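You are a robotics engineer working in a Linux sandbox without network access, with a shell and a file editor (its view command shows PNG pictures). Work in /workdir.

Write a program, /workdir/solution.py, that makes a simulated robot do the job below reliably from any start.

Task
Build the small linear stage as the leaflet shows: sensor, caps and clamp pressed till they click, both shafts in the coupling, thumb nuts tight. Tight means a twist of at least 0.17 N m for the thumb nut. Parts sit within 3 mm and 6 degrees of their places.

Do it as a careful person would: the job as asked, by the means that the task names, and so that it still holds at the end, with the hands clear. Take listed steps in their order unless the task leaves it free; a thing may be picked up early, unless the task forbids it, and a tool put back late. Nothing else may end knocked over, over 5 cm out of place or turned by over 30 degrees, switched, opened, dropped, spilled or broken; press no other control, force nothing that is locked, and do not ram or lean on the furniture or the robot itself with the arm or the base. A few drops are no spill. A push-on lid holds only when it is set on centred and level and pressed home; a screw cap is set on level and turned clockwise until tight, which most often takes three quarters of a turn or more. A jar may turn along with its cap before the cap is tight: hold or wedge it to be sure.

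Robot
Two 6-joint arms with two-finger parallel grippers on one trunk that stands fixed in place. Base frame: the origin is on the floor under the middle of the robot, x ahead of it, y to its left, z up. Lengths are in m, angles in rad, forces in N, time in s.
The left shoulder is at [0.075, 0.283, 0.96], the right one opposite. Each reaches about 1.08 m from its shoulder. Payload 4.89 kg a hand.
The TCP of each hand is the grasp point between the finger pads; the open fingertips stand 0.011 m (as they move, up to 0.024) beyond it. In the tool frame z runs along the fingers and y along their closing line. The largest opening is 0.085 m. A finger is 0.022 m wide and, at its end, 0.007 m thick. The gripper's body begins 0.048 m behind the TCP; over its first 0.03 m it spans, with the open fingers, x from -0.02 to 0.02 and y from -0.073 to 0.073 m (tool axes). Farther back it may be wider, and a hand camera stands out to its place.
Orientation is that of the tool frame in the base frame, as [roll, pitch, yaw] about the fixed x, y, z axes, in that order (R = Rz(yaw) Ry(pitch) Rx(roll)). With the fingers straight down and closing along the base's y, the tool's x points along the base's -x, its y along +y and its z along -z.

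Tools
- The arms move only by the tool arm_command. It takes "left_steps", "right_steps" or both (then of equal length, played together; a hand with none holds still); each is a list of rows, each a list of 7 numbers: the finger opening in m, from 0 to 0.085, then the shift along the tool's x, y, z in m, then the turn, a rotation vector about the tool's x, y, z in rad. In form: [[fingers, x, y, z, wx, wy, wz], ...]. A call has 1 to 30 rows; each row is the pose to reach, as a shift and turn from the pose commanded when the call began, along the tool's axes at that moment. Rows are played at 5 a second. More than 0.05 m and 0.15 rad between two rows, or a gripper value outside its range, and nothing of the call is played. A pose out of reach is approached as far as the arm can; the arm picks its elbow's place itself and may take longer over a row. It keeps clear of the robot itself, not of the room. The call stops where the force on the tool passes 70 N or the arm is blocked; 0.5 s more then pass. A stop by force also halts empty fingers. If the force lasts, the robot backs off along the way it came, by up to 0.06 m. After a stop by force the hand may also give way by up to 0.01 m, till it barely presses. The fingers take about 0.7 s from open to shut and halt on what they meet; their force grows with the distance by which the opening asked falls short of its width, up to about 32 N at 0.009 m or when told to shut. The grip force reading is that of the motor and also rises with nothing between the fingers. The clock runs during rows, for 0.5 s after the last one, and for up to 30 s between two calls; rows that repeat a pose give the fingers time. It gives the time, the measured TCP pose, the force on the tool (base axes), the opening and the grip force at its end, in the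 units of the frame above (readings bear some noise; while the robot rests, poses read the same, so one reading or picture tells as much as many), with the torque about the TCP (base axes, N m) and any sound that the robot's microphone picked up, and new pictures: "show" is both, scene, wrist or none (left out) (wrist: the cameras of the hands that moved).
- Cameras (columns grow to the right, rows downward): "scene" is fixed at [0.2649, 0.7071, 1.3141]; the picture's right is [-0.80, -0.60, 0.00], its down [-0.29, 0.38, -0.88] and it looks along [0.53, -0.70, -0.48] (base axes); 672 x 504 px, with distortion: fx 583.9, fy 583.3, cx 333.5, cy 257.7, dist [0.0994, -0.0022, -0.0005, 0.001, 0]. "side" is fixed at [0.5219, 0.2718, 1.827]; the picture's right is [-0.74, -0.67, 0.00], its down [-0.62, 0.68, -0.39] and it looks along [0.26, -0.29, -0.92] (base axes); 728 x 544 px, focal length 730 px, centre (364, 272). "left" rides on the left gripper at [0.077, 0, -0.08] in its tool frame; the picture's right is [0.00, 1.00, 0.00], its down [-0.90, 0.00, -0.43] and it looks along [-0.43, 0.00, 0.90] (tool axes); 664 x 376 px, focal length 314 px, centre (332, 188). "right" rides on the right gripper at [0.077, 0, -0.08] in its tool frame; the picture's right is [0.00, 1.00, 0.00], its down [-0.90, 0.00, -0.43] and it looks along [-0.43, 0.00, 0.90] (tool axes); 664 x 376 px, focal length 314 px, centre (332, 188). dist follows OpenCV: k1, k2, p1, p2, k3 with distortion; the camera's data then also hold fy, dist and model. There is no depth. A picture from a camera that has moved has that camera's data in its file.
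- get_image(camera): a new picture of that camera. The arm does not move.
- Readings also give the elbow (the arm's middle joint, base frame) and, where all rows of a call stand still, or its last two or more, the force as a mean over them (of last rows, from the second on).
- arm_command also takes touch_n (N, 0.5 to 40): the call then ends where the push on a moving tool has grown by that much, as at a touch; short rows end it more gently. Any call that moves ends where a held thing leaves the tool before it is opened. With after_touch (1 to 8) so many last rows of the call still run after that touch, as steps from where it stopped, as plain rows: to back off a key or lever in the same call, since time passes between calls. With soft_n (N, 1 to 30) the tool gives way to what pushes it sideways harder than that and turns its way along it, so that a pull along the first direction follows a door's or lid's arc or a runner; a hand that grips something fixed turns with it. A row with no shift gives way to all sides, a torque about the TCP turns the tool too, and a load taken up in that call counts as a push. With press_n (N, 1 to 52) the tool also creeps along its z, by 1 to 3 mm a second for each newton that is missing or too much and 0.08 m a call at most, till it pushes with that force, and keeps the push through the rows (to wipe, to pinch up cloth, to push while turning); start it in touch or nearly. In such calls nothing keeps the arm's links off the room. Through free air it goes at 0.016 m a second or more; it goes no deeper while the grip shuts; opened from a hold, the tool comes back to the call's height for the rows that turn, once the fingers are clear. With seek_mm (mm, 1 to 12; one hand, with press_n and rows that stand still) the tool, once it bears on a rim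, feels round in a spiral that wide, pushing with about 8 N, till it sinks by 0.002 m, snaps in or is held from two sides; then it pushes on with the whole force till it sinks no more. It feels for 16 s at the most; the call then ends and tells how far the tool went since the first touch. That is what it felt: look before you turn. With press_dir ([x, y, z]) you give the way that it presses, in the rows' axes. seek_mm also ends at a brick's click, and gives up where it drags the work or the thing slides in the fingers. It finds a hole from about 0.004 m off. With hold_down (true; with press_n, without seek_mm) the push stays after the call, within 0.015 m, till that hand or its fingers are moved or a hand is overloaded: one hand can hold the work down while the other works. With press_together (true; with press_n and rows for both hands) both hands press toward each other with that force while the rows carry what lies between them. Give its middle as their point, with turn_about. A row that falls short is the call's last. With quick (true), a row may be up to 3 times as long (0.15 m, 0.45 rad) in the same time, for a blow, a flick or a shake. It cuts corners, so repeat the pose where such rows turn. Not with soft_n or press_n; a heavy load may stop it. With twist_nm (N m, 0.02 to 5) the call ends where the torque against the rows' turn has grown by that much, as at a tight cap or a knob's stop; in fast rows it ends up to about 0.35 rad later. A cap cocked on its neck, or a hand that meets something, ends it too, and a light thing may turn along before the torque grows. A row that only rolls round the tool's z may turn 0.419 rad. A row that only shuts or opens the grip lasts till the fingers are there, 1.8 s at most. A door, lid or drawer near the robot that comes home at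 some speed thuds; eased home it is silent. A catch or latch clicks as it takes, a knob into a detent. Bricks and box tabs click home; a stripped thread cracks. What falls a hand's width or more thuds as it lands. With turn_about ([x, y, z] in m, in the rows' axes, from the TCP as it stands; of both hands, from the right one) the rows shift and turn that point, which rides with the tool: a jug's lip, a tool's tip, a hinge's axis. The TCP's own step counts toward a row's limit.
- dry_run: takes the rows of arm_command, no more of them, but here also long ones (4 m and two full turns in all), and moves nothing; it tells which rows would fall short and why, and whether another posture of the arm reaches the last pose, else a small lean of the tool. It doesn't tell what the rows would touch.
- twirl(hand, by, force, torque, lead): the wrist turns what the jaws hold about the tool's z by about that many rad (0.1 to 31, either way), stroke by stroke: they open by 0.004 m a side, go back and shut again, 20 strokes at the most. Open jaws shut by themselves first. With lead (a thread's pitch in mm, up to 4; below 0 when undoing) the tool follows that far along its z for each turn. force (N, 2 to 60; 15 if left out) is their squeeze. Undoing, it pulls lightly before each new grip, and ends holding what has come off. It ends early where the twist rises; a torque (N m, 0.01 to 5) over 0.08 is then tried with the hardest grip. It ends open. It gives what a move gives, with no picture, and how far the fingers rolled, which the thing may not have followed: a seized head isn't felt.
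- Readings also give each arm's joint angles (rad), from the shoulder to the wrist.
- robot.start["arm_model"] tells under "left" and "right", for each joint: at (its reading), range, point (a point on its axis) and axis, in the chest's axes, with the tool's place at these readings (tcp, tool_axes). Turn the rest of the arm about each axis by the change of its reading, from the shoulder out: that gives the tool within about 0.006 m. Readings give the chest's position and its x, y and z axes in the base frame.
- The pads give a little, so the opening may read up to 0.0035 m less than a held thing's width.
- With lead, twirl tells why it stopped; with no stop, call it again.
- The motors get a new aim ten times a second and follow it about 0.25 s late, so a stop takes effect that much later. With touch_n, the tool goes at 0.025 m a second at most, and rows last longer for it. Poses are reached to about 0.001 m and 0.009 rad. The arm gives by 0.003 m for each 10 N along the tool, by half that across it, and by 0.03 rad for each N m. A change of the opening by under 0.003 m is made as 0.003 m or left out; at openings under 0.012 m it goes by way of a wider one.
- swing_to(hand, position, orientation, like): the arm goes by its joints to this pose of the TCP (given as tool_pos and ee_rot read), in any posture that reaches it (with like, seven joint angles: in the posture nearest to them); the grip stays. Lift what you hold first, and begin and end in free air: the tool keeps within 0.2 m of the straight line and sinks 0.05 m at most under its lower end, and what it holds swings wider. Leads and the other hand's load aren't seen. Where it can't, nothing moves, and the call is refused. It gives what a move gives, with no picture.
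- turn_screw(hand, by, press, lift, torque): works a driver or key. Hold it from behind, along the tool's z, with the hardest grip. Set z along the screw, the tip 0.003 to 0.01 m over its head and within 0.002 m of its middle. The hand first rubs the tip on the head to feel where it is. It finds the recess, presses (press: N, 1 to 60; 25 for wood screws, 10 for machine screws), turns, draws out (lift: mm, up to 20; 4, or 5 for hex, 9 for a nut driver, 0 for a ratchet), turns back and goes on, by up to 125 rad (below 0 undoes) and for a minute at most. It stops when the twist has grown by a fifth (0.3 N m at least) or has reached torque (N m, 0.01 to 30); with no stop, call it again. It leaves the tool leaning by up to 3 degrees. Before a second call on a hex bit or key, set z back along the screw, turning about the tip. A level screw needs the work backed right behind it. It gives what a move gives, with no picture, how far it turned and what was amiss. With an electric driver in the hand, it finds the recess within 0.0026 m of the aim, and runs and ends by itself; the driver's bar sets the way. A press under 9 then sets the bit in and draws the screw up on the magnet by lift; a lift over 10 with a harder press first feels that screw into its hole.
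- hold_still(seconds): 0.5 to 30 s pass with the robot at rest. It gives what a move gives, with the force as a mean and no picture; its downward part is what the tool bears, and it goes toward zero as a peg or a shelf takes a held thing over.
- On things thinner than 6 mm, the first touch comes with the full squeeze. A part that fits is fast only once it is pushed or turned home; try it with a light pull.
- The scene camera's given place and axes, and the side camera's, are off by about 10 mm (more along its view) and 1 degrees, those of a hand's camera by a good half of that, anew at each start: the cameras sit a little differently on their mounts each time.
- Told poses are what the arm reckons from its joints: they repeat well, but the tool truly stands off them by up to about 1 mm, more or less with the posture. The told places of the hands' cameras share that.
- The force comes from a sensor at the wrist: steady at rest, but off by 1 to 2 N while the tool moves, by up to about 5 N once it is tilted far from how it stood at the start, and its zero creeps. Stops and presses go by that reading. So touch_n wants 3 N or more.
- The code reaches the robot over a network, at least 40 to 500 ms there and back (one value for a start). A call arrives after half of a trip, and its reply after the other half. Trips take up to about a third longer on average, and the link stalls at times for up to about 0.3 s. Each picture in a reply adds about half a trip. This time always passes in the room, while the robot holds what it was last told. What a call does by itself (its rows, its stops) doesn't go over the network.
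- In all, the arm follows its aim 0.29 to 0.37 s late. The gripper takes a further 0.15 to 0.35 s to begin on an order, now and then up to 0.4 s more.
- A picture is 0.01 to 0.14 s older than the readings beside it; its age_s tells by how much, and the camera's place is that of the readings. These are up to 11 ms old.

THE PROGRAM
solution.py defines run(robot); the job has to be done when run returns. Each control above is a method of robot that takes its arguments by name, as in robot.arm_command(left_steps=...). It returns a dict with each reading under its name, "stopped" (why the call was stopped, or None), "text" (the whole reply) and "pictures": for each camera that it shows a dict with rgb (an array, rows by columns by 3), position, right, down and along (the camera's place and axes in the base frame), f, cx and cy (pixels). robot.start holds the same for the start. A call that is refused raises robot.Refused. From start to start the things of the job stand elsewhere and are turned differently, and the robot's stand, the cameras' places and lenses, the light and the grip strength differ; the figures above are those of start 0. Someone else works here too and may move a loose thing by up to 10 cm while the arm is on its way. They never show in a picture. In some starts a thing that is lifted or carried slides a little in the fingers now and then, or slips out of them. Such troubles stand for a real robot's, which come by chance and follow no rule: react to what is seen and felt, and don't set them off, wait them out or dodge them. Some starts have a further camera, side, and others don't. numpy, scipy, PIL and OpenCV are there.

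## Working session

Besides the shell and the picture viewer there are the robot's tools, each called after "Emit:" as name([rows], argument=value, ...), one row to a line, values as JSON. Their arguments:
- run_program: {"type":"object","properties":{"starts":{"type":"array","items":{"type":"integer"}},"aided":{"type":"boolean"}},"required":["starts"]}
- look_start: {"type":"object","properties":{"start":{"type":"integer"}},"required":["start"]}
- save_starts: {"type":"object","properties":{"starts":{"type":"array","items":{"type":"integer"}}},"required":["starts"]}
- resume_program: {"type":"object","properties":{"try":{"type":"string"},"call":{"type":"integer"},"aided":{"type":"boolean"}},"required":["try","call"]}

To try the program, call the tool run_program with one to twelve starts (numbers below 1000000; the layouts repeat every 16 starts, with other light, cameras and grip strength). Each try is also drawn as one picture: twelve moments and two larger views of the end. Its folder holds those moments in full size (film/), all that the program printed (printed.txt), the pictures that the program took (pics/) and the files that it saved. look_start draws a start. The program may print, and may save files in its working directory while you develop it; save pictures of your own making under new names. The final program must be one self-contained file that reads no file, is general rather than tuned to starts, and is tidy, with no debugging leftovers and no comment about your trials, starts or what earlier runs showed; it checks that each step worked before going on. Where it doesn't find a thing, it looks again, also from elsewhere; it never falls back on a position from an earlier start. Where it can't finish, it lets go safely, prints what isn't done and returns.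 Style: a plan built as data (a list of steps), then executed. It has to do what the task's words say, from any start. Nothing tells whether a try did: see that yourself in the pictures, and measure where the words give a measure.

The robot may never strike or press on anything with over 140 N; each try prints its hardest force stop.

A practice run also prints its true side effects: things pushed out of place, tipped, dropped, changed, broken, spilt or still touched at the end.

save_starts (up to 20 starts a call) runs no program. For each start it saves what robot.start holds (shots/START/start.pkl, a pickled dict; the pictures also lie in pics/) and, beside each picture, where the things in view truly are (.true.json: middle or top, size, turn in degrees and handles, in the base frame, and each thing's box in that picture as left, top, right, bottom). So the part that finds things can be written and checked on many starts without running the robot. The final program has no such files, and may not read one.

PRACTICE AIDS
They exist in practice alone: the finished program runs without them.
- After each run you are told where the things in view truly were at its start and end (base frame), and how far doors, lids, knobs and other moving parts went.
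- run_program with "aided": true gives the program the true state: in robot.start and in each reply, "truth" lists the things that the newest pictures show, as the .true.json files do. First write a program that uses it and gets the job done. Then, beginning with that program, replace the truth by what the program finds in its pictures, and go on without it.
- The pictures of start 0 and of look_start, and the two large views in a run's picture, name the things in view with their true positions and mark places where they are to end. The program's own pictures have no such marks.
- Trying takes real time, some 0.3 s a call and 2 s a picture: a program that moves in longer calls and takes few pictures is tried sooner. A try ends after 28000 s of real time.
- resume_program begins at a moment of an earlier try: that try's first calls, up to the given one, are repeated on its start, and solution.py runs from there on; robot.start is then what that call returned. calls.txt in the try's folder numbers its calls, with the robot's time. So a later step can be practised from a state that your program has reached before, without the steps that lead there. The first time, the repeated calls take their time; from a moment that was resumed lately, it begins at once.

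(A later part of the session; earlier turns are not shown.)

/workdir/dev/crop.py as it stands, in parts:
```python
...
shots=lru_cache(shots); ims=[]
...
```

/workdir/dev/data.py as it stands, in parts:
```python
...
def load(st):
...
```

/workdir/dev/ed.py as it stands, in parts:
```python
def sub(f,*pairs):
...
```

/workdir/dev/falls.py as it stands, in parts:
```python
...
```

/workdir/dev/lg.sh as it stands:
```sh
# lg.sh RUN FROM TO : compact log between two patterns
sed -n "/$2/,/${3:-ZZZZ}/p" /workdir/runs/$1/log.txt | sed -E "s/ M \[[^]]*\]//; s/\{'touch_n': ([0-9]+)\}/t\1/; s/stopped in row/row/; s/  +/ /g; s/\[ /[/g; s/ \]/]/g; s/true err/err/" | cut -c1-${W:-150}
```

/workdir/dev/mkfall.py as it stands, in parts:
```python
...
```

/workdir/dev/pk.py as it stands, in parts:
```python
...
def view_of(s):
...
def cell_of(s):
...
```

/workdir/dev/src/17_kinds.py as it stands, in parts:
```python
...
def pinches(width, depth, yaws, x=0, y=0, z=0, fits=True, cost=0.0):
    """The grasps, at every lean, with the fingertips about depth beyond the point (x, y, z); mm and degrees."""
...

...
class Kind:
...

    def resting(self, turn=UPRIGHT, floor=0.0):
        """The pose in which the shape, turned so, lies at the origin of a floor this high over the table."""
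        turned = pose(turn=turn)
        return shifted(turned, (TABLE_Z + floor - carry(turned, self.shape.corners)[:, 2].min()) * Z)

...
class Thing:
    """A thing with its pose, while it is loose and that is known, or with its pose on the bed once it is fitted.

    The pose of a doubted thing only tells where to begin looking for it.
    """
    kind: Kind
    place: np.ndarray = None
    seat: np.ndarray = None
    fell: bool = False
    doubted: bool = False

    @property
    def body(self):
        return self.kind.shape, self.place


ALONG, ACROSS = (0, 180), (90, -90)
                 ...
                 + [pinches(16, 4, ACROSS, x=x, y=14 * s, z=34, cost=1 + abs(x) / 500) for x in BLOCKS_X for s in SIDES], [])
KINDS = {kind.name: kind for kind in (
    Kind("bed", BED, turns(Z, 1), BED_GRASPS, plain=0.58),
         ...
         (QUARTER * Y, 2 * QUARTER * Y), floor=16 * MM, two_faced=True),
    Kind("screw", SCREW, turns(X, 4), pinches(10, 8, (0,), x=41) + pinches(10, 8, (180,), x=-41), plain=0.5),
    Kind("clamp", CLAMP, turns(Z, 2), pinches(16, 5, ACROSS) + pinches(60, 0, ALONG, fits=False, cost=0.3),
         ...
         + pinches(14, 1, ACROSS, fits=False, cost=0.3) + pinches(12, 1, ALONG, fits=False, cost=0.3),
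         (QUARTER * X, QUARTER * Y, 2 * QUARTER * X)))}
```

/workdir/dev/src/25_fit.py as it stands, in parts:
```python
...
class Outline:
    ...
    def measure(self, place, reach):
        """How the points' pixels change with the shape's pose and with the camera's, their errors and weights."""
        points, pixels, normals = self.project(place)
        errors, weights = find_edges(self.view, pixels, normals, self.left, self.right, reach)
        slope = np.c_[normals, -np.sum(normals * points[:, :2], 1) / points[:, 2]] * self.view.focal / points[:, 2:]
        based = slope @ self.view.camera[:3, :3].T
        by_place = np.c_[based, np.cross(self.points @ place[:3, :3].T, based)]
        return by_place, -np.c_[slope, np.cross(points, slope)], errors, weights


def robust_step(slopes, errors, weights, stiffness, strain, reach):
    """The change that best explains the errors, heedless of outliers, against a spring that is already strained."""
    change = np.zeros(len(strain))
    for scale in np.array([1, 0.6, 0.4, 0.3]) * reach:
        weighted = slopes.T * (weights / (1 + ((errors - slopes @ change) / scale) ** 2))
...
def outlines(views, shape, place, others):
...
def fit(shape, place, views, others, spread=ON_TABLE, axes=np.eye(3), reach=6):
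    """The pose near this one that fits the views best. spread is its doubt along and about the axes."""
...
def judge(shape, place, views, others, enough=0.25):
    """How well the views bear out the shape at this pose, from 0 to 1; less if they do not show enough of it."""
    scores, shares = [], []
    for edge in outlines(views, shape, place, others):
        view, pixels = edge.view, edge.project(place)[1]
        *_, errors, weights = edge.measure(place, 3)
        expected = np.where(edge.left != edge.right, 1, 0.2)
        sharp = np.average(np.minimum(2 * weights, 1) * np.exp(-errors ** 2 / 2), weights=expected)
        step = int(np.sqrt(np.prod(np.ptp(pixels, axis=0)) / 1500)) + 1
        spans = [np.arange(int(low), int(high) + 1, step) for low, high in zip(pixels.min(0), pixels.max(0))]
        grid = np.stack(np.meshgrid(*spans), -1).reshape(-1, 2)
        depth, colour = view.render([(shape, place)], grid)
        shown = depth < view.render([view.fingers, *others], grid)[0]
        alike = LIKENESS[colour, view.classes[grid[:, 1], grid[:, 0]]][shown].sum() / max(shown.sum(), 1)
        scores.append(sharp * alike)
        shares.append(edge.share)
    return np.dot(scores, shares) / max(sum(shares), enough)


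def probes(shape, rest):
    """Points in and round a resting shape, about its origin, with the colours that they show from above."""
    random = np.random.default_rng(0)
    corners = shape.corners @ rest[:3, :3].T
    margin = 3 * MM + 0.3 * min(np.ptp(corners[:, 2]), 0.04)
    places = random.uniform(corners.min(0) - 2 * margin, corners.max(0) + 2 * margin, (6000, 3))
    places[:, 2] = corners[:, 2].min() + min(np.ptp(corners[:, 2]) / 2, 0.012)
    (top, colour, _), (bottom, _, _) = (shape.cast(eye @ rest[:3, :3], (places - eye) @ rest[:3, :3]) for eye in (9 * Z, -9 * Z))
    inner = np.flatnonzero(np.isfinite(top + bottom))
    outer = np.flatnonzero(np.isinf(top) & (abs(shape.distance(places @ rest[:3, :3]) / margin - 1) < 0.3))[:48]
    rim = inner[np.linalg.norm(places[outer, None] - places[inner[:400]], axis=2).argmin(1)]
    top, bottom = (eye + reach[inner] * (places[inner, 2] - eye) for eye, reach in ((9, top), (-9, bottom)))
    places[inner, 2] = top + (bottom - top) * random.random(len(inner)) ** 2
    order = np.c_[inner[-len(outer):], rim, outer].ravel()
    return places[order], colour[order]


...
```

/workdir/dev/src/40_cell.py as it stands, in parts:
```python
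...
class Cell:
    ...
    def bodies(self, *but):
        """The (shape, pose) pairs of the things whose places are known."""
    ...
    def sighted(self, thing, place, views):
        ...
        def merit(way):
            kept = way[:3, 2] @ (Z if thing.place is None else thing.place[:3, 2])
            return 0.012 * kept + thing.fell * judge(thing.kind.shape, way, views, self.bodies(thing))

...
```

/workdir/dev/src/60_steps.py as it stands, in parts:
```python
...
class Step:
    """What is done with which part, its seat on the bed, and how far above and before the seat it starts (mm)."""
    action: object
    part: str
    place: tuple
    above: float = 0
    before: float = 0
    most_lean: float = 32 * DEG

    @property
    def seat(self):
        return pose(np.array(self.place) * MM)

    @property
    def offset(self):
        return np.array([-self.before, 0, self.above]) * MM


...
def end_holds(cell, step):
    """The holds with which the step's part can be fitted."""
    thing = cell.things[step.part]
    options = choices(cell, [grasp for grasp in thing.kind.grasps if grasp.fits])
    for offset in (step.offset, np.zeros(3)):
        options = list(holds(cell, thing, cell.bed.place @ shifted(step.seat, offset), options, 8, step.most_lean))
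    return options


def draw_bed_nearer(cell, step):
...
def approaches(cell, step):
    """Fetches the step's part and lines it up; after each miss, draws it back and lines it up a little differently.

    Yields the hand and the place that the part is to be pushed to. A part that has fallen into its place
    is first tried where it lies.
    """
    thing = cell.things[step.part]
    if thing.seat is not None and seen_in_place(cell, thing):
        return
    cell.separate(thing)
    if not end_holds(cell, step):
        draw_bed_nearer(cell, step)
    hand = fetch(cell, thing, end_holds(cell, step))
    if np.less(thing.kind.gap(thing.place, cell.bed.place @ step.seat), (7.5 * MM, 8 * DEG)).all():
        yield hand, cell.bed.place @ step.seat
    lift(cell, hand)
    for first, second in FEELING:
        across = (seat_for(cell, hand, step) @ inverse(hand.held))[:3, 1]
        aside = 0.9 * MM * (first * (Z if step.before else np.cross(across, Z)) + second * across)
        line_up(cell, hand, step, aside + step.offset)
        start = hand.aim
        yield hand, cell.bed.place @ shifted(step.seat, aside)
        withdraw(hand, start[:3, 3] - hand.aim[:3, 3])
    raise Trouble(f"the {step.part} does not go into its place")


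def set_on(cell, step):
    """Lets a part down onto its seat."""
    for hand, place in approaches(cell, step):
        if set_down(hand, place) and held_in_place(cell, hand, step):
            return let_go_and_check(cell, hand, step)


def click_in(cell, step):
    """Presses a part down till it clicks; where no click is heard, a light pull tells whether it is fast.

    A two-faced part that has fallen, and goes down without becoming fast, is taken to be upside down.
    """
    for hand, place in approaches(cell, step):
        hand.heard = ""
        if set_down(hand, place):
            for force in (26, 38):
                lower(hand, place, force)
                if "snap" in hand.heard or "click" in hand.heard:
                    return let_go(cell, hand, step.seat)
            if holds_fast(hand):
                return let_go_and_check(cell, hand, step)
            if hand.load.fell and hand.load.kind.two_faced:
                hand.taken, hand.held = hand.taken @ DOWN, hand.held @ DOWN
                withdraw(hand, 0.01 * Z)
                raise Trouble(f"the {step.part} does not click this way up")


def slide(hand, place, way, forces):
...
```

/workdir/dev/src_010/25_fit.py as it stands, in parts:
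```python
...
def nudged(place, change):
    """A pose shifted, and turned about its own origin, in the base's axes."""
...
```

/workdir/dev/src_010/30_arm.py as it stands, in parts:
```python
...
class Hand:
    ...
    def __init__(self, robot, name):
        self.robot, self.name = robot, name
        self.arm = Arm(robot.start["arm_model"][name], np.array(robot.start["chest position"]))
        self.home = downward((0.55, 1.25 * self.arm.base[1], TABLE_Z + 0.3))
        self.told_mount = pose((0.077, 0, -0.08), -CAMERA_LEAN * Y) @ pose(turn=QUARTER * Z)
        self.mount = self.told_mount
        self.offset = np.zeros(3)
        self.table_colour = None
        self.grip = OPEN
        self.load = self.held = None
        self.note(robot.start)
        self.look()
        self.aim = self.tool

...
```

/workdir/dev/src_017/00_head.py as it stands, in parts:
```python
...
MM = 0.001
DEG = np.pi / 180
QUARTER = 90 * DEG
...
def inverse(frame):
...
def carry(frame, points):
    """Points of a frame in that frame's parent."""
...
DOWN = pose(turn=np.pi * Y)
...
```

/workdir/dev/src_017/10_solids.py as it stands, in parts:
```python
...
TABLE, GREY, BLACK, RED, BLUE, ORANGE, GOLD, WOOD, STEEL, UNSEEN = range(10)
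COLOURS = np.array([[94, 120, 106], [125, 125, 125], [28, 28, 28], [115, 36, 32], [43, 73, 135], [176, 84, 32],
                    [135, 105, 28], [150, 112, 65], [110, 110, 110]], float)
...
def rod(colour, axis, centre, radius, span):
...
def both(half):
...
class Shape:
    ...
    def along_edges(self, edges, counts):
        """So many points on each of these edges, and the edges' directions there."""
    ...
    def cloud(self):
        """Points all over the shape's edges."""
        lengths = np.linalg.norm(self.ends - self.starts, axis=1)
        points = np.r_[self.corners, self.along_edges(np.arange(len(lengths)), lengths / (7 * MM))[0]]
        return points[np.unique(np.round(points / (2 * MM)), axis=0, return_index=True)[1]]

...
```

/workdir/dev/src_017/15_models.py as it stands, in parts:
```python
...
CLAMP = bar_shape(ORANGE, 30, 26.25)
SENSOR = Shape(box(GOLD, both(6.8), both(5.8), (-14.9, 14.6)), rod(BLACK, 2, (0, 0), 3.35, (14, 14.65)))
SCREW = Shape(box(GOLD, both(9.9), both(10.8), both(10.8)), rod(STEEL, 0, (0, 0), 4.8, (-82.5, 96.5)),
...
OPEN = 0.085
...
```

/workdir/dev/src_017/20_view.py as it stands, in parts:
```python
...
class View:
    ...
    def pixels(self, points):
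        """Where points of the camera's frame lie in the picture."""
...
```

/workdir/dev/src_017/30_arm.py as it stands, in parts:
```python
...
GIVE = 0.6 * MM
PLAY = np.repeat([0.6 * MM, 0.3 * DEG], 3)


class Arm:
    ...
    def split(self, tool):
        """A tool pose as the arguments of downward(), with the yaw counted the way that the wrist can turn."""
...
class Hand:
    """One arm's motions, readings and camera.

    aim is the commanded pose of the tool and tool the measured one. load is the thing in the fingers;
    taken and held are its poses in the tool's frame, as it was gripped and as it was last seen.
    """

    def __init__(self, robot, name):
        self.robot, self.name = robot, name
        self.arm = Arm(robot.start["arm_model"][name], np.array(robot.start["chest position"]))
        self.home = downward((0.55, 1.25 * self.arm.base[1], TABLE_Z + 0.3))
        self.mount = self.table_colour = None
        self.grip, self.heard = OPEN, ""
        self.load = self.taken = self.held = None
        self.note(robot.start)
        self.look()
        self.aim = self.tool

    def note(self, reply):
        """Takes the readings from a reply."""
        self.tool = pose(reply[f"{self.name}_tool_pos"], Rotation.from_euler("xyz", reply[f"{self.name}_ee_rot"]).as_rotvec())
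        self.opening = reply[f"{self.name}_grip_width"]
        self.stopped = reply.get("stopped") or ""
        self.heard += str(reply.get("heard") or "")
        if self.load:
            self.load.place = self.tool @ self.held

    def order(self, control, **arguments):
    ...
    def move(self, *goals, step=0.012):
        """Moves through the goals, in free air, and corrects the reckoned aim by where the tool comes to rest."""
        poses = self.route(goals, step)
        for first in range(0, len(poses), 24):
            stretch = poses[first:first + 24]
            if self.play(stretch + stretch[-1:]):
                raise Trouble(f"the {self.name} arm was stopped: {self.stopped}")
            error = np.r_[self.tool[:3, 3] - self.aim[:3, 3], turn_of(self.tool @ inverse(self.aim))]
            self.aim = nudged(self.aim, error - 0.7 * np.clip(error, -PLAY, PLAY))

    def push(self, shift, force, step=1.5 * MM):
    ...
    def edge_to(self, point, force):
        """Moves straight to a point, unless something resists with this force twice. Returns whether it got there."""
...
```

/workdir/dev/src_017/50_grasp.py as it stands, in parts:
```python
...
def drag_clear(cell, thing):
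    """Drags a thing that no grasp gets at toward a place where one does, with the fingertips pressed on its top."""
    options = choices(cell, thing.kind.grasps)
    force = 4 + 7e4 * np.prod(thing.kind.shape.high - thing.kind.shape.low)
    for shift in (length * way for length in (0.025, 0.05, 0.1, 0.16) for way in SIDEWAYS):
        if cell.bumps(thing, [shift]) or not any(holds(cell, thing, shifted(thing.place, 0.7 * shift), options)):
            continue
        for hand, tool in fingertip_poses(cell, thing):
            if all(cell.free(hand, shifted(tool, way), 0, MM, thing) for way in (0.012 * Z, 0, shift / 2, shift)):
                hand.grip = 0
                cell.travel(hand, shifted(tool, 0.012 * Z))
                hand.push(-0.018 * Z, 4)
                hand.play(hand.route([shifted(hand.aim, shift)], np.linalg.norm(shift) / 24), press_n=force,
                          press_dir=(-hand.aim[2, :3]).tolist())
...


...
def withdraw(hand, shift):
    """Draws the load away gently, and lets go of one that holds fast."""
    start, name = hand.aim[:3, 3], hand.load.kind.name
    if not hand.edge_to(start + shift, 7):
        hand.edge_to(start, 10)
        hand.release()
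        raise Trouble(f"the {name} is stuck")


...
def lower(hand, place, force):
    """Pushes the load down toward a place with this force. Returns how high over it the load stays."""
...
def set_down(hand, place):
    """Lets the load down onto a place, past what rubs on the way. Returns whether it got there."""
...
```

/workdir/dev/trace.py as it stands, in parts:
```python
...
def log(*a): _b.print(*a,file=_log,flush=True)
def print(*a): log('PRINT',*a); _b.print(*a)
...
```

```bash
cd /workdir && python3 dev/crop.py 018_93:9:sensor:30 018_93:22:sensor:40 018_93:24:sensor:30 018_93:25:sensor:30 && cat > dev/t1.py <<'E'
import sys; sys.argv=['x']
exec(open('dev/pk.py').read())
S=shots('018_start93'); pal=np.r_[COLOURS,[[255,0,255]]].astype(np.uint8); ims=[]
for i in (9,22,24,25):
    v=view_of(S[i]); c=cell_of(S[i]); t=c.things['sensor']; o=c.bodies(t); p=fit(SENSOR,t.place,[v],o)
    print(i,p[2,2],judge(SENSOR,p,[v],o),judge(SENSOR,fit(SENSOR,p@DOWN,[v],o),[v],o))
    ctr=v.pixels(carry(inverse(v.camera),p[:3,3])).round(); h=40 if i==22 else 30
    ims.append(cv2.resize(cv2.getRectSubPix(pal[v.classes][...,::-1].copy(),(2*h+1,2*h+1),tuple(ctr)),(400,400),interpolation=0))
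cv2.imwrite('dev/m2.png',cv2.resize(np.vstack([cv2.imread('dev/m2.png'),np.hstack(ims)]),None,fx=.6,fy=.6))
E
python3 dev/t1.py
```

```text
9 -0.9999998888665703 0.8115746769059021 0.7489771877229009
22 -0.9996887084512739 0.7665219735215201 0.7984695811895253
24 -0.9997846225342486 0.6773764005809823 0.6561732320855853
25 -0.9997845210360058 0.8222468979518344 0.7471696797487881
```

View /workdir/dev/m2.png

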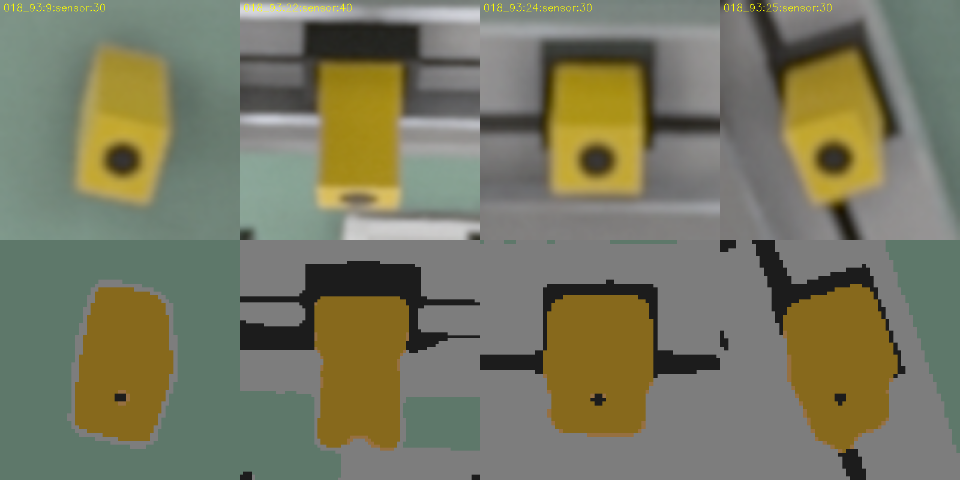

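```bash
cd /workdir && G='STEP|TROUBLE|INJECT|inspect (sensor|cap|coupling|screw)|grasp|heard|DRAG|withdraw'; W=140 sh dev/lg.sh 018_start90 'STEP click_in sensor' 'STEP set_on carriage' | grep -E "$G" | head -36; echo ....; W=150 sh dev/lg.sh 018_start90 'STEP slide_on coupling' 'STEP slide_on motor' | grep -vE 'bed True' | head -12; echo ....;  W=150 sh dev/lg.sh 018_start81 'STEP set_on screw' | grep -vE 'bed True' | head -16; echo ...; W=150 sh dev/lg.sh 018_start85 '# 178' 'STEP' | grep -vE 'bed True|spot'
```

```text
STEP click_in sensor call 18 t 35.1 cpu 38
 inspect sensor True [978.2 -459.4 756.][0. 0. 158.7] pic 9 | err [0.2 -0.4 1.] tilt 0 on bed [259. 93. 15.]
 grasp right w 0.012 cost 0.0 lean 15 roll -11 spare 68 stop [937.7 -576. 779.3] 15
 # 28 r {} F [0.0, 0.5, 0.0] w 0.0242 None {'heard': 'thud'}
INJECT drop sensor [333.1 69. 114.7][0.1 0. 45.5]
TROUBLE the sensor slipped out of the fingers score 0.85 pic 10 call 29
 inspect sensor True [976. -468.2 754.7][-28.5 -177.7 0.] pic 12 | err [-0. -1.2 -0.3] tilt 0 on bed [267. 91. 15.]
 grasp right w 0.012 cost 0.39 lean 45 roll -6 spare 158 stop [728.7 25. 764.1] 45
 inspect sensor True [720.3 41.9 746.9][90.4 -52.6 90.4] pic 15 | err [0.3 -0.1 -0.1] tilt 90 on bed [-242. -165. 7.]
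 grasp right w 0.012 cost 0.39 lean 45 roll -66 spare 114 stop [711.3 25. 772.2] 45
 # 59 r {} F [-0.7, -0.1, 0.0] w 0.0242 None {'heard': 'thud'}
INJECT drop sensor [-229.3 -161.2 107.3][-26.5 17.4 111.7]
TROUBLE the sensor slipped out of the fingers score 0.6 pic 16 call 60
 inspect sensor True [803.6 50.5 754.6][-178.9 -19.4 -0.] pic 21 | err [0.6 0.5 -0.4] tilt 180 on bed [-250. -82. 15.]
 grasp left w 0.012 cost 0.39 lean 45 roll 28 spare 209 stop [735. 168.7 764.1] 45
 # 78 l {} F [0.3, -0.2, -0.8] w 0.0242 None {'heard': 'thud'}
INJECT drop sensor [-301. -117.6 105.4][124.9 -87.2 43.3]
TROUBLE the sensor slipped out of the fingers score 0.91 pic 22 call 79
 inspect sensor True [830.7 3.9 747.][53.4 89.6 89.6] pic 28 | err [0.7 -0.1 1.] tilt 90 on bed [-204. -55. 6.]
 grasp right w 0.014 cost 0.09 lean 0 roll 8 spare 39 stop [716.5 166.1 765.3] 0
INJECT drop sensor [-361.3 -165.4 16.3][-52.1 -90.7 91.]
 inspect sensor True [720.1 161.6 745.9][-28.8 110.9 -110.9] pic 31 | err [0.1 -0.4 -0.1] tilt 90 on bed [-362. -165. 6.]
 grasp left w 0.014 cost 0.48 lean 45 roll -31 spare 43 stop [701.6 40. 773.3] 45
 # 119 l {} F [0.8, -0.4, -0.9] w 0.0261 None {'heard': 'thud'}
INJECT drop sensor [-260.2 -166.4 109.3][-18.6 2. -12.7]
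TROUBLE the sensor slipped out of the fingers score 0.62 pic 32 call 120
 inspect sensor True [726.6 65. 746.1][76.8 55.9 56.] pic 36 | err [0.6 -0. 0.1] tilt 90 on bed [-265. -159. 6.]
 grasp right w 0.014 cost 0.09 lean 0 roll -44 spare 98 stop [716.5 166.1 765.3] 0
 inspect sensor True [719.1 160.7 745.9][-29. 110.8 -110.9] pic 39 | err [0.1 -0.3 -0.1] tilt 90 on bed [-361. -166. 6.]
 grasp left w 0.014 cost 0.48 lean 45 roll -31 spare 43 stop [701.6 40. 773.3] 45
TROUBLE the sensor slipped out of the fingers score 0.66 pic 40 call 154
 # 155 l {} F [0.8, -0.4, 0.0] w 0.0 None {'heard': 'thud, thud, thud'}
 inspect sensor False [720. 47. 754.9][-5.6 5.8 -94.5] pic 44 | err [1088. -601. 748.9] tilt 90 on bed [-848. -1253. -734.]
 inspect sensor False [836.9 86.9 768.4][36.2 165. 41.3] pic 51 | err [1204.9 -561.1 762.4] tilt 90 on bed [-848. -1253. -734.]
TROUBLE the sensor is nowhere to be seen score 0.67 pic 54 call 186
 inspect sensor False [836.9 86.9 768.4][36.2 165. 41.3] pic 58 | err [1204.9 -561.1 762.4] tilt 90 on bed [-848. -1253. -734.]
....
STEP slide_on coupling call 437 t 1319.5 cpu 249
 inspect coupling True [850.3 106. 756.5][-0. -0. 62.8] pic 140 | err [0.3 -0. -0.5] tilt 90 on bed [-306. -35. 17.]
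 grasp left w 0.03 cost 0.0 lean 0 roll -15 spare 75 stop [720. 40. 769.9] 0
INJECT drop coupling [-275. -99.3 110.2][5. 19.6 150.2]
 # 448 l {} F [0.1, -0.2, 0.3] w 0.0 None {'heard': 'thud'}
TROUBLE the coupling slipped out of the fingers score 0.75 pic 141 call 448
 spot coupling False [784.8 73.5 751.][13.6 8.1 61.] pics [142] | err [834.8 -546.5 736.] tilt 0 on bed [-820. -935. -725.]
 spot sensor False [849. 104.1 756.9][-95.6 -43. -75.7] pics [143] | err [1217. -543.9 750.9] tilt 90 on bed [-848. -1253. -734.]
 spot sensor False [849. 104.1 756.9][-95.6 -43. -75.7] pics [144] | err [1217. -543.9 750.9] tilt 90 on bed [-848. -1253. -734.]
 spot sensor False [849. 104.1 756.9][-95.6 -43. -75.7] pics [145] | err [1217. -543.9 750.9] tilt 90 on bed [-848. -1253. -734.]
 spot coupling False [784.8 73.5 751.][13.6 8.1 61.] pics [143, 144, 145] | err [834.8 -546.5 736.] tilt 0 on bed [-820. -935. -725.]
 inspect coupling False [784.8 73.5 751.][13.6 8.1 61.] pic 145 | err [834.8 -546.5 736.] tilt 0 on bed [-820. -935. -725.]
....
STEP set_on screw call 54 t 141.3 cpu 40
 inspect screw True [674.1 227.2 750.4][0.1 0. -86.5] pic 19 | err [-0.1 0.2 -0.6] tilt 0 on bed [-211.8 -104.3 11.]
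 grasp left w 0.01 cost 0.0 lean 0 roll -85 spare 299 stop False
INJECT drop screw [54.6 -1.1 110.1][-179.9 0.3 -0.5]
TROUBLE the screw slipped out of the fingers score 0.61 pic 20 call 65
 spot screw False [826.7 -14. 750.8][138.1 -114.8 0.3] pics [22, 23, 24] | err [7.1 -44. -36.2] tilt 105 on bed [9.3 0.8 47.]
 inspect screw False [826.7 -14. 750.8][138.1 -114.8 0.3] pic 24 | err [7.1 -44. -36.2] tilt 105 on bed [9.3 0.8 47.]
 spot screw False [826.7 -14. 750.8][138.1 -114.8 0.3] pics [25, 26, 27, 28] | err [7.1 -44. -36.2] tilt 105 on bed [9.3 0.8 47.]
 spot screw True [818.8 29.8 786.4][15.3 -3.1 -81.] pics [29, 30, 31] | err [-0.7 -0.2 -0.6] tilt 105 on bed [9.3 0.8 47.]
 inspect screw True [818.5 30.4 786.4][15.3 -3. -80.9] pic 32 | err [-1.1 0.3 -0.6] tilt 105 on bed [9.3 0.8 47.]
 DRAG screw [818.5 30.4 786.4][15.3 -3. -80.9]
TROUBLE no hand gets at the screw score 0.13 pic 32 call 91
 spot screw False [818.5 30.4 786.4][15.3 -3. -80.9] pics [34, 35, 36] | err [-1.1 0.3 -0.6] tilt 105 on bed [9.3 0.8 47.]
 inspect screw False [818.5 30.4 786.4][15.3 -3. -80.9] pic 36 | err [-1.1 0.3 -0.6] tilt 105 on bed [9.3 0.8 47.]
 spot screw False [818.5 30.4 786.4][15.3 -3. -80.9] pics [37, 38, 39, 40] | err [-1.1 0.3 -0.6] tilt 105 on bed [9.3 0.8 47.]
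 spot screw True [821.8 30.6 787.1][-124.3 102.4 -10.2] pics [41, 42, 43] | err [2.3 0.5 0.1] tilt 105 on bed [9.3 0.8 47.]
...
 # 178 l {} F [-0.3, -0.4, 0.8] w 0.0 row 2 (left hand): the held thing left the tool; the commanded pose is now the measured one {'heard': 'snap'}
TROUBLE the sensor slipped out of the fingers score 0.8 pic 43 call 178
 inspect sensor True [853.2 160.1 775.6][-1.8 0.7 -90.3] pic 47 | err [-0.8 0.1 0.6] tilt 0 on bed [121.1 -27.2 35.]
 grasp left w 0.014 cost 0.0 lean 2 roll 8 spare 82 stop False
 # 192 l t4 F [-0.4, -0.6, 0.8] w 0.0141 row 3 touch 
 at [120.8 -26. 35.8][1.1 -2.5 178.1]
 # 193 l t26 F [-2.2, -0.5, 3.7] w 0.0141 row 12 touch 
 at [120.8 -26. 35.7][1.1 -2.3 178.3]
 # 194 l t38 F [-6.5, 0.5, 36.2] w 0.0141 None 
 at [120.6 -26.7 26.6][1. -2. 178.2]
 # 195 l t4 F [-3.3, -0.1, 22.8] w 0.0141 None 
 at [120.7 -26.7 26.5][0.8 -1.8 178.1]
 # 196 l t7 F [-0.6, -0.1, 1.5] w 0.0141 row 6 touch {'heard': 'pop'}
 at [121. -25.2 28.][1.4 -3. 177.8]
 load pic 49 score 0.9 d [-0.2 0. -8.3] [-0.2 -0.9 0.] w 0.0141 | err [0.7 0.2 0.] tilt 1 on bed [121.1 -27.2 123.]
 load pic 50 score 0.88 d [0.6 -0. -9.1] [-0.3 -0.5 -0.] w 0.0141 | err [-1. 0.3 -0.1] tilt 0 on bed [121.2 -26.2 48.]
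 # 203 l t4 F [0.0, -0.3, 0.9] w 0.0141 row 6 touch 
 at [121.2 -27. 42.6][-0.2 0.4 -179.7]
 # 204 l t8 F [0.5, -0.7, 0.5] w 0.0141 row 5 touch 
 at [121.1 -27. 42.5][-0.2 0.4 -179.7]
 # 205 l t12 F [-0.4, -0.4, 1.5] w 0.0141 row 6 touch 
 at [121. -26.9 42.4][-0.2 0.4 -179.7]
 load pic 51 score 0.88 d [0.5 -0. -8.9] [-0.3 -0.4 -0.1] w 0.0141 | err [-1. 0.6 0.1] tilt 1 on bed [121.1 -27.2 47.]
 load pic 52 score 0.88 d [0.5 0. -8.9] [-0.4 -0.4 -0.2] w 0.0141 | err [-0.2 0.3 -0.3] tilt 1 on bed [120.1 -27.2 47.]
 # 211 l t4 F [-0.9, 0.0, 1.2] w 0.0141 row 6 touch 
 at [121. -28.1 43.5][0. -0.6 179.9]
 # 212 l t8 F [-1.2, -0.2, 1.3] w 0.0141 row 5 touch 
 at [121. -28. 43.4][0. -0.6 179.9]
 # 213 l t12 F [-2.7, -0.8, 1.6] w 0.0141 row 6 touch 
 at [121.1 -27.5 43.1][0. -0.8 179.9]
 load pic 53 score 0.88 d [0.4 0. -8.8] [-0.4 -0.4 -0.2] w 0.0141 | err [-0.2 0.4 -0.1] tilt 1 on bed [121.1 -28.2 47.]
 load pic 54 score 0.87 d [0.5 0.1 -8.9] [-0.6 -0.4 -0.3] w 0.0141 | err [-0.9 -0.2 0.6] tilt 1 on bed [122.1 -27.3 47.]
 # 219 l t4 F [-0.5, -0.2, 0.4] w 0.0141 row 8 touch 
 at [121.1 -26. 42.2][-0.4 0.1 180.]
 # 220 l t8 F [0.4, 0.2, 1.4] w 0.0141 row 8 touch 
 at [121. -26.5 37.2][-0.4 0.1 180.]
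 # 221 l t26 F [-0.7, 0.0, 3.7] w 0.0141 row 12 touch {'heard': 'snap'}
 at [120.7 -26.4 35.9][-0.6 0.3 180.]
STEP set_on carriage call 223 t 609.8 cpu 104
```

```bash
cd /workdir && for r in 80 82 83 84; do W=110 sh dev/lg.sh 018_start$r 'STEP slide_on motor' 'STEP true' | grep -E '#' | head -3; done; echo; for r in 80 82 83; do W=110 sh dev/lg.sh 018_start$r 'STEP set_on carriage' 'STEP click' | grep -E '#' | head -2; done; grep -h -B3 -A1 "'pop'" runs/01[4-7]*/log.txt | sed -E "s/ M \[[^]]*\]//; s/  +/ /g" | cut -c1-140 | head -30; grep -h "heard" runs/01[4-8]*/log.txt | sed -E "s/.*'heard': '([^']*)'.*/\1/" | sort | uniq -c
```

```text
 # 333 l t3 F [0.0, 0.3, -2.2] w 0.0422 row 3 touch 
 # 334 l t4 F [-0.1, 0.3, -2.1] w 0.0422 row 4 touch 
 # 335 l t5 F [0.8, 1.2, -2.3] w 0.0422 row 7 touch 
 # 190 l t3 F [-0.5, 0.3, -2.0] w 0.042 row 3 touch 
 # 191 l t4 F [-0.4, 0.3, -2.6] w 0.042 row 4 touch 
 # 192 l t5 F [-0.2, 0.3, -2.8] w 0.042 row 4 touch 
 # 196 l t3 F [-0.3, 0.7, -2.5] w 0.0419 row 12 touch 
 # 197 l t4 F [-0.3, 1.5, -3.2] w 0.0419 None 
 # 199 l t3 F [0.0, -0.4, -3.2] w 0.0421 row 6 touch 
 # 200 l t4 F [-0.4, -0.4, -3.4] w 0.0421 row 4 touch 
 # 201 l t5 F [-0.3, -0.1, -3.6] w 0.0421 row 6 touch 

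 # 99 r t4 F [-0.5, 0.3, -1.8] w 0.05 row 11 touch 
 # 117 r t6 F [0.1, 0.5, 1.0] w 0.0224 row 12 touch 
 # 62 r t4 F [-0.6, -0.9, -1.2] w 0.05 row 11 touch 
 # 80 r t4 F [-1.2, -0.7, -0.4] w 0.0096 row 22 touch 
 # 52 l t4 F [0.2, 0.1, -1.7] w 0.0502 row 12 touch 
 # 89 r t4 F [-0.6, -0.4, -0.2] w 0.0096 row 22 touch 
      3 pop
    171 snap
     52 thud
      2 thud, thud
      1 thud, thud, thud
```

```bash
cd /workdir && cat > dev/e1.py <<'E'
import sys; sys.path.insert(0,'dev')
from ed import sub
sub('10_solids.py',('''        """Points all over the shape's edges."""
''','''        """Points all over the shape's edges, and in the middle of each prism."""
'''),('''        points = np.r_[self.corners, self.along_edges(np.arange(len(lengths)), lengths / (7 * MM))[0]]
''','''        middles = [prism.corners.mean(0) for prism in self.prisms]
        points = np.r_[self.corners, self.along_edges(np.arange(len(lengths)), lengths / (7 * MM))[0], middles]
'''))
sub('15_models.py',('both(5.8), (-14.9, 14.6)), rod(BLACK, 2, (0, 0), 3.35, (14, 14.65)))','both(5.8), both(14.75)), rod(BLACK, 2, (0, 0), 3.35, (14, 14.8)))'))
sub('17_kinds.py',('''         (QUARTER * X, QUARTER * Y, 2 * QUARTER * X)))}''','''         (QUARTER * X, QUARTER * Y, 2 * QUARTER * X), two_faced=True))}'''),
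('''pinches(10, 8, (0,), x=41) + pinches(10, 8, (180,), x=-41), plain=0.5),''','''SCREW_GRASPS, plain=0.5),'''),
('''KINDS = {''','''SCREW_GRASPS = sum([pinches(10, 8, (0,), x=41), pinches(10, 8, (180,), x=-41), pinches(22, 4, ALONG, fits=False, cost=1)]
                   + [pinches(10, 5, ALONG, x=x, fits=False, cost=1 + abs(x) / 50) for x in (-70, -24, 24, 70)], [])
KINDS = {'''),
('''    def resting(self''','''    @property
    def heft(self):
        """The most that it can weigh."""
        return 7e4 * np.prod(self.shape.high - self.shape.low)

    def resting(self'''),
('''    The pose of a doubted thing only tells where to begin looking for it.
''','''    The pose of a doubted thing only tells where to begin looking for it. sound is the last one that its catch made.
'''),
('''    doubted: bool = False
''','''    doubted: bool = False
    sound: str = ""
'''))
sub('25_fit.py',('''        return by_place, -np.c_[slope, np.cross(points, slope)], errors, weights
''','''        return by_place, -np.c_[slope, np.cross(points, slope)], errors, weights

    def sharpness(self, place):
        """How plainly each point's edge shows (0 to 1), and how plainly it is expected to."""
        *_, errors, weights = self.measure(place, 3)
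        return np.minimum(2 * weights, 1) * np.exp(-errors ** 2 / 2), np.where(self.left != self.right, 1, 0.2)
'''),('''        *_, errors, weights = edge.measure(place, 3)
        expected = np.where(edge.left != edge.right, 1, 0.2)
        sharp = np.average(np.minimum(2 * weights, 1) * np.exp(-errors ** 2 / 2), weights=expected)
''','''        sharp, expected = edge.sharpness(place)
'''),('scores.append(sharp * alike)','scores.append(np.average(sharp, weights=expected) * alike)'),
('''def probes(shape''','''def edges_borne_out(shape, place, views, others):
    """About how many more of the shape's edge points the views bear out than not."""
    found = (edge.sharpness(place) for edge in outlines(views, shape, place, others))
    return sum((sharp - 0.4) @ expected for sharp, expected in found)


def probes(shape'''))
sub('30_arm.py',('''PLAY = np.repeat([0.6 * MM, 0.3 * DEG], 3)
''','''PLAY = np.repeat([0.6 * MM, 0.3 * DEG], 3)
CLICKS, POP = ("snap", "click"), "pop"
'''),('''        self.grip, self.heard = OPEN, ""
''','''        self.grip = OPEN
'''),('''        self.heard += str(reply.get("heard") or "")
        if self.load:
            self.load.place = self.tool @ self.held
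''','''        self.burden = -reply[f"{self.name}_wrist_force"][2]
        if self.load:
            self.load.place = self.tool @ self.held
            for sound in str(reply.get("heard")).split(", "):
                if sound in (*CLICKS, POP):
                    self.load.sound = sound
'''),('''        self.aim = self.tool

    def note''','''        self.aim, self.free_burden = self.tool, self.burden

    def note'''),('''            self.aim = nudged(self.aim, error - 0.7 * np.clip(error, -PLAY, PLAY))
''','''            self.aim, self.free_burden = nudged(self.aim, error - 0.7 * np.clip(error, -PLAY, PLAY)), self.burden
'''),('''as it was gripped and as it was last seen.
''','''as it was gripped and as it was last seen.
    burden is the downward force on the tool, and free_burden what that last was in free air.
'''))
sub('40_cell.py',('return 0.012 * kept + thing.fell * judge(thing.kind.shape, way, views, self.bodies(thing))','return kept + thing.fell * edges_borne_out(thing.kind.shape, way, views, self.bodies(thing))'))
sub('50_grasp.py',('''    force = 4 + 7e4 * np.prod(thing.kind.shape.high - thing.kind.shape.low)
''',''),('press_n=force,','press_n=4 + thing.kind.heft,'),
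('''and lets go of one that holds fast."""''','''and lets go of one that holds fast or takes something else along."""'''),
('''    if not hand.edge_to(start + shift, 7):
''','''    if not hand.edge_to(start + shift, 7) or hand.burden - hand.free_burden > 3 + hand.load.kind.heft:
'''))
sub('60_steps.py',('''    for hand, place in approaches(cell, step):
        hand.heard = ""
        if set_down(hand, place):
            for force in (26, 38):
                lower(hand, place, force)
                if "snap" in hand.heard or "click" in hand.heard:
''','''    thing = cell.things[step.part]
    for hand, place in approaches(cell, step):
        if set_down(hand, place) or thing.sound in CLICKS:
            for force in (26, 38):
                lower(hand, place, force)
                if thing.sound in CLICKS:
'''),('''            if hand.load.fell and hand.load.kind.two_faced:
                hand.taken, hand.held = hand.taken @ DOWN, hand.held @ DOWN
                withdraw(hand, 0.01 * Z)
''','''            withdraw(hand, 0.01 * Z)
            if thing.fell and thing.kind.two_faced and not thing.sound:
                hand.taken, hand.held = hand.taken @ DOWN, hand.held @ DOWN
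'''),('''        start = hand.aim
        yield hand''','''        start, thing.sound = hand.aim, ""
        yield hand'''))
E
python3 dev/e1.py && python3 dev/mkfall.py && time OMP_NUM_THREADS=1 python3 dev/falls.py all sensor plate screw | cut -c1-100
```

```text
124
0 014_start41 45 screw found False score 0.00 err -1.0 tilt 0/45 7s BAD
3 015_start48 46 screw found True score 0.73 err 1.0 tilt 43/43 10s 
5 015_start49 12 sensor found True score 0.80 err 1.4 tilt 0/0 2s 
6 015_start49 77 plate found True score 0.81 err 1.2 tilt 17/17 11s 
7 015_start49 83 plate found True score 0.84 err 1.1 tilt 13/14 9s 
13 015_start52 12 sensor found True score 0.85 err 0.6 tilt 90/90 6s 
18 015_start55 15 sensor found True score 0.90 err 0.5 tilt 180/180 2s 
25 015_start57 23 screw found True score 0.64 err 0.8 tilt 30/64 8s 
26 015_start57 30 screw found True score 0.72 err 0.9 tilt 176/88 9s 
28 015_start57 92 plate found True score 0.72 err 0.5 tilt 0/0 3s 
29 015_start58 12 sensor found True score 0.78 err 0.5 tilt 0/0 2s 
32 015_start59 22 screw found True score 0.56 err 1.6 tilt 0/90 2s 
35 017_start62 69 plate found True score 0.84 err 0.6 tilt 7/7 11s 
36 017_start63 25 screw found True score 0.65 err 0.6 tilt 0/0 1s 
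38 017_start63 87 plate found True score 0.90 err 0.9 tilt 180/180 3s 
39 017_start63 92 plate found False score 0.00 err -1.0 tilt 113/180 7s BAD
43 017_start65 14 sensor found True score 0.78 err 0.9 tilt 1/0 7s 
44 017_start65 30 screw found True score 0.66 err 0.5 tilt 0/0 1s 
50 017_start67 68 plate found True score 0.85 err 0.8 tilt 0/0 3s 
59 017_start73 22 sensor found True score 0.89 err 0.6 tilt 180/180 2s 
60 017_start73 27 sensor found True score 0.82 err 0.7 tilt 90/90 2s 
63 017_start75 12 sensor found True score 0.75 err 0.6 tilt 90/90 2s 
64 017_start75 18 sensor found True score 0.85 err 0.5 tilt 90/90 2s 
65 017_start76 65 plate found True score 0.88 err 0.3 tilt 0/0 3s 
67 017_start77 67 plate found True score 0.86 err 1.2 tilt 14/14 9s 
68 017_start77 73 plate found True score 0.87 err 0.8 tilt 5/5 8s 
75 018_start80 15 sensor found True score 0.74 err 0.5 tilt 90/90 2s 
76 018_start80 36 screw found True score 0.63 err 0.7 tilt 0/0 1s 
83 018_start81 22 screw found False score 0.00 err -1.0 tilt 180/105 7s BAD
85 018_start82 75 plate found True score 0.86 err 1.2 tilt 12/12 11s 
86 018_start82 81 plate found True score 0.92 err 0.9 tilt 23/23 9s 
87 018_start82 85 plate found True score 0.92 err 1.1 tilt 0/0 3s 
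88 018_start82 91 plate found True score 0.83 err 1.1 tilt 0/0 3s 
89 018_start83 22 screw found True score 0.59 err 0.9 tilt 0/90 1s 
95 018_start85 18 sensor found True score 0.89 err 0.3 tilt 180/180 2s 
96 018_start85 45 sensor found True score 0.68 err 1.0 tilt 2/0 7s 
105 018_start88 69 plate found True score 0.89 err 0.8 tilt 0/0 3s 
106 018_start90 18 sensor found True score 0.82 err 1.1 tilt 180/180 2s 
107 018_start90 24 sensor found True score 0.80 err 1.4 tilt 90/90 2s 
108 018_start90 34 sensor found True score 0.75 err 0.4 tilt 90/90 2s 
109 018_start90 42 sensor found False score 0.00 err -1.0 tilt 7/90 5s BAD
113 018_start93 19 sensor found True score 0.70 err 0.1 tilt 1/0 7s 
114 018_start93 41 sensor found True score 0.77 err 1.1 tilt 90/90 2s 
115 018_start93 52 sensor found False score 0.00 err -1.0 tilt 2/90 5s BAD
118 018_start94 78 plate found True score 0.84 err 1.1 tilt 0/0 12s 
119 018_start95 12 sensor found True score 0.86 err 1.2 tilt 0/0 2s 
41 of 46 mean score 0.7918202094638697
real	1m54.809s
user	3m34.264s
sys	0m5.256s
```

```bash
cd /workdir && cat > dev/t1.py <<'E'
import sys; sys.argv=['x']
exec(open('dev/pk.py').read())
import re
ims=[]
for f in sorted(glob.glob('runs/01[578]*/log.txt')):
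    run=f.split('/')[1]; S=None
    for l in open(f):
        m=re.search(r'inspect sensor True .* pic (\d+) \| true err \[(.*)\] tilt (\d+)',l)
        if m and np.abs(np.array(m[2].split(),float)).max()<3:
            S=S or shots(run); i=int(m[1]); v=view_of(S[i]); c=cell_of(S[i+1]); t=c.things['sensor']; o=c.bodies(t)
            if t.place is None: continue
            p=fit(SENSOR,t.place,[v],o)
            if m[3]!='90' and (p[2,2]>0)!=(int(m[3])<90): p=p@DOWN
            e=[edges_borne_out(SENSOR,w,[v],o) for w in (p,p@DOWN)]
            if m[3]!='90': print(f'{m[3]}:{e[0]-e[1]:.1f}',end=' '); continue
            w=p if e[0]>e[1] else p@DOWN; ctr=v.pixels(carry(inverse(v.camera),p[:3,3]))
            im=cv2.resize(cv2.getRectSubPix(np.uint8(np.clip(v.image*1.3,0,255))[...,::-1].copy(),(70,70),tuple(ctr)),(140,140),interpolation=2)
            d=(v.pixels(carry(inverse(v.camera)@w,[0,0,.021]))-ctr)*2+70; cv2.circle(im,tuple(d.astype(int)),3,(0,0,255),-1)
            cv2.putText(im,f'{abs(e[0]-e[1]):.1f}',(2,14),0,.5,(255,255,255)); ims.append(im)
while len(ims)%8: ims.append(ims[0]*0)
cv2.imwrite('dev/m2.png',np.vstack([np.hstack(ims[i:i+8]) for i in range(0,len(ims),8)]))
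E
OMP_NUM_THREADS=1 python3 dev/t1.py
```

```text
Traceback (most recent call last):
  File "/workdir/dev/t1.py", line 21, in <module>
    cv2.imwrite('dev/m2.png',np.vstack([np.hstack(ims[i:i+8]) for i in range(0,len(ims),8)]))
                             ~~~~~~~~~^^^^^^^^^^^^^^^^^^^^^^^^^^^^^^^^^^^^^^^^^^^^^^^^^^^^^^
ValueError: need at least one array to concatenate
```

View /workdir/dev/m2.png

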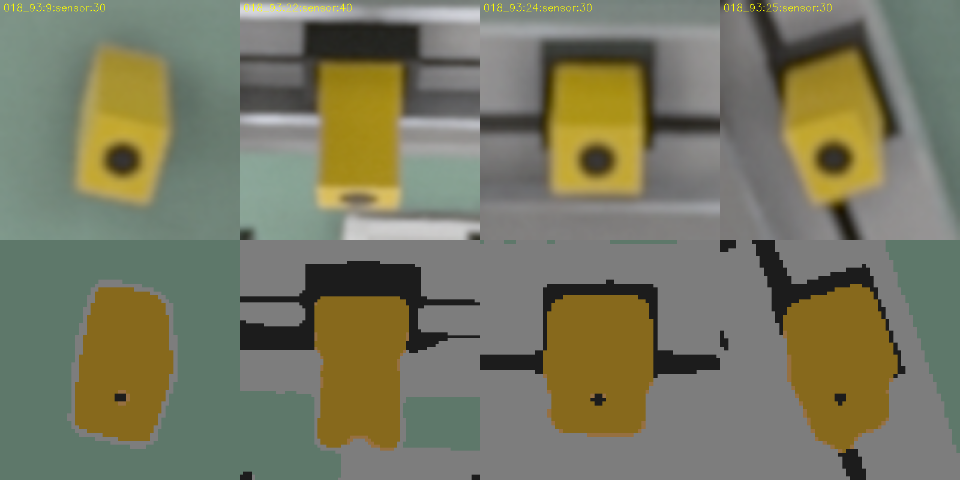

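```bash
cd /workdir && sed -i 's/pic (\\d+) \\| true/pic (\\d+) +\\| true/' dev/t1.py && OMP_NUM_THREADS=1 python3 dev/t1.py
```

```text
0:6.8 0:6.9 0:6.6 0:6.8 0:7.0 0:7.1 0:7.0 0:6.8 0:7.1 0:6.8 0:6.6 0:7.1 0:6.9 180:4.6 0:6.9 0:7.0 0:7.1 0:6.5 0:6.6 0:7.1 0:6.7 0:7.1 0:7.2 0:6.0 0:7.1 0:7.7 0:6.5 0:6.3 0:7.1 0:7.1 0:7.0 0:6.8 180:4.8 0:7.1 0:6.0 0:7.0 0:7.0 0:6.9 0:7.0 0:7.1 0:7.1 0:6.3 0:6.3 0:7.0 0:7.0 0:7.0 0:6.9 180:4.8 180:4.8 0:6.0 0:5.8 0:6.5 0:6.6 0:5.6 0:5.7 180:4.8 0:5.2 0:5.5 0:5.3 0:5.0 0:5.7 0:6.3 0:7.1 0:7.1 0:6.9 
```

View /workdir/dev/m2.png

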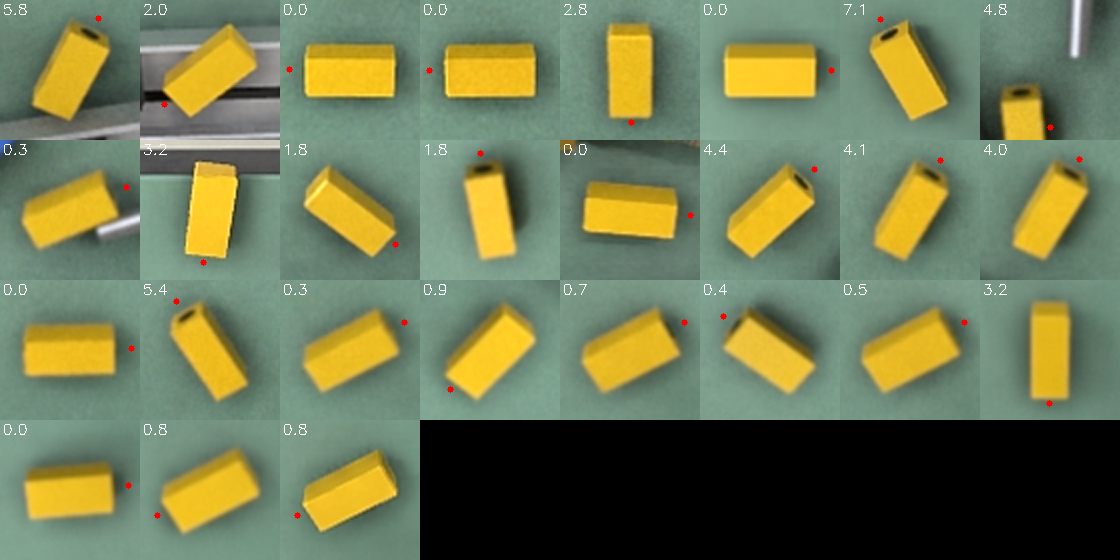

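```bash
cd /workdir && sed -n 1,40p dev/kin.py | cut -c1-220
```

```text
# kinematic dry run of the whole plan with perfect sight: kin.py FIRST LAST [jitter_m]
import sys,json,glob,collections; A=sys.argv[1:]; sys.argv=['x']
exec(open('dev/data.py').read())
def layout(st):
    d=pickle.load(open(glob.glob(f'runs/00[45]_start{16+st%16}/shots.pkl')[0],'rb')); out=[]
    for f in glob.glob(f'shots/{st%16}/pics/*.true.json'):
        j=json.load(open(f)); 
        for t in (j if isinstance(j,list) else j['things']):
            if t['name'] in TK and not any(o['name']==t['name'] and np.linalg.norm(np.subtract(o['centre'],t['centre']))<.01 for o in out): out.append(t)
    for s in d['shots']:
        for t in s['truth']:
            n=sum(o['name']==t['name'] for o in out)
            if t['name'] in TK and n<(2 if TK[t['name']] in('cap','nut') else 1) and not any(o['name']==t['name'] and np.linalg.norm(np.subtract(o['centre'],t['centre']))<.01 for o in out): out.append(t)
    return out
class Fake:
    Refused=KeyError
    def __init__(s,st): s.start=pickle.load(open(f'shots/{st%16}/start.pkl','rb')); s.arm_command=s.twirl=None
class V: pass
def look(h): v=V(); h.mount=FH('').mount; v.hand=h; return v
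STAT=collections.Counter()
def play(h,poses,**o):
    for p in poses:
        if h.arm.posture(p)[1]<0.004: STAT['beyond reach']+=1
    STAT['rows']+=len(poses); h.aim=h.tool=poses[-1]
    if o and h.load: h.aim=h.tool=poses[-1]
    h.opening=h.grip or h.expect
    if h.load: h.load.place=h.tool@h.held
    h.heard='snap'; return False
Hand.look=look; Hand.play=play
def twirl(h,**k): h.stopped='the twist at the wrist rose to the torque asked for'; h.grip=h.opening=.032; h.aim=h.tool=shifted(h.tool,-.0055*Z); return 0
Hand.twirl=twirl
fit=lambda s,p,*a,**k:p; judge=lambda *a,**k:.9; best_way_round=lambda k,p,*a:(.9,p); Cell.review=lambda *a:None
measure_load=lambda *a:None; holds_fast=lambda h:True
def lower(h,place,f):
    up=.006*(h.load.kind.name=='nut' and place[2,3]>.8)
    h.play([shifted(h.aim,(place[2,3]+up-h.load.place[2,3])*Z)]); return up
_th=take_hold
def take_hold(c,t,hold):
    _,h,g,tool=hold; h.expect=g.width; LOG.append(f"{t.kind.name[:4]}{h.name[0].upper()}{round(lean_of(tool)/DEG)}{'' if g.fits else '*'}"+(f"[askew {g.cost/5/DEG:.0f} cant {np.arcsin(tool[2,1])/DEG:.0f}]" if g.slack els
def make(st,jit):
```

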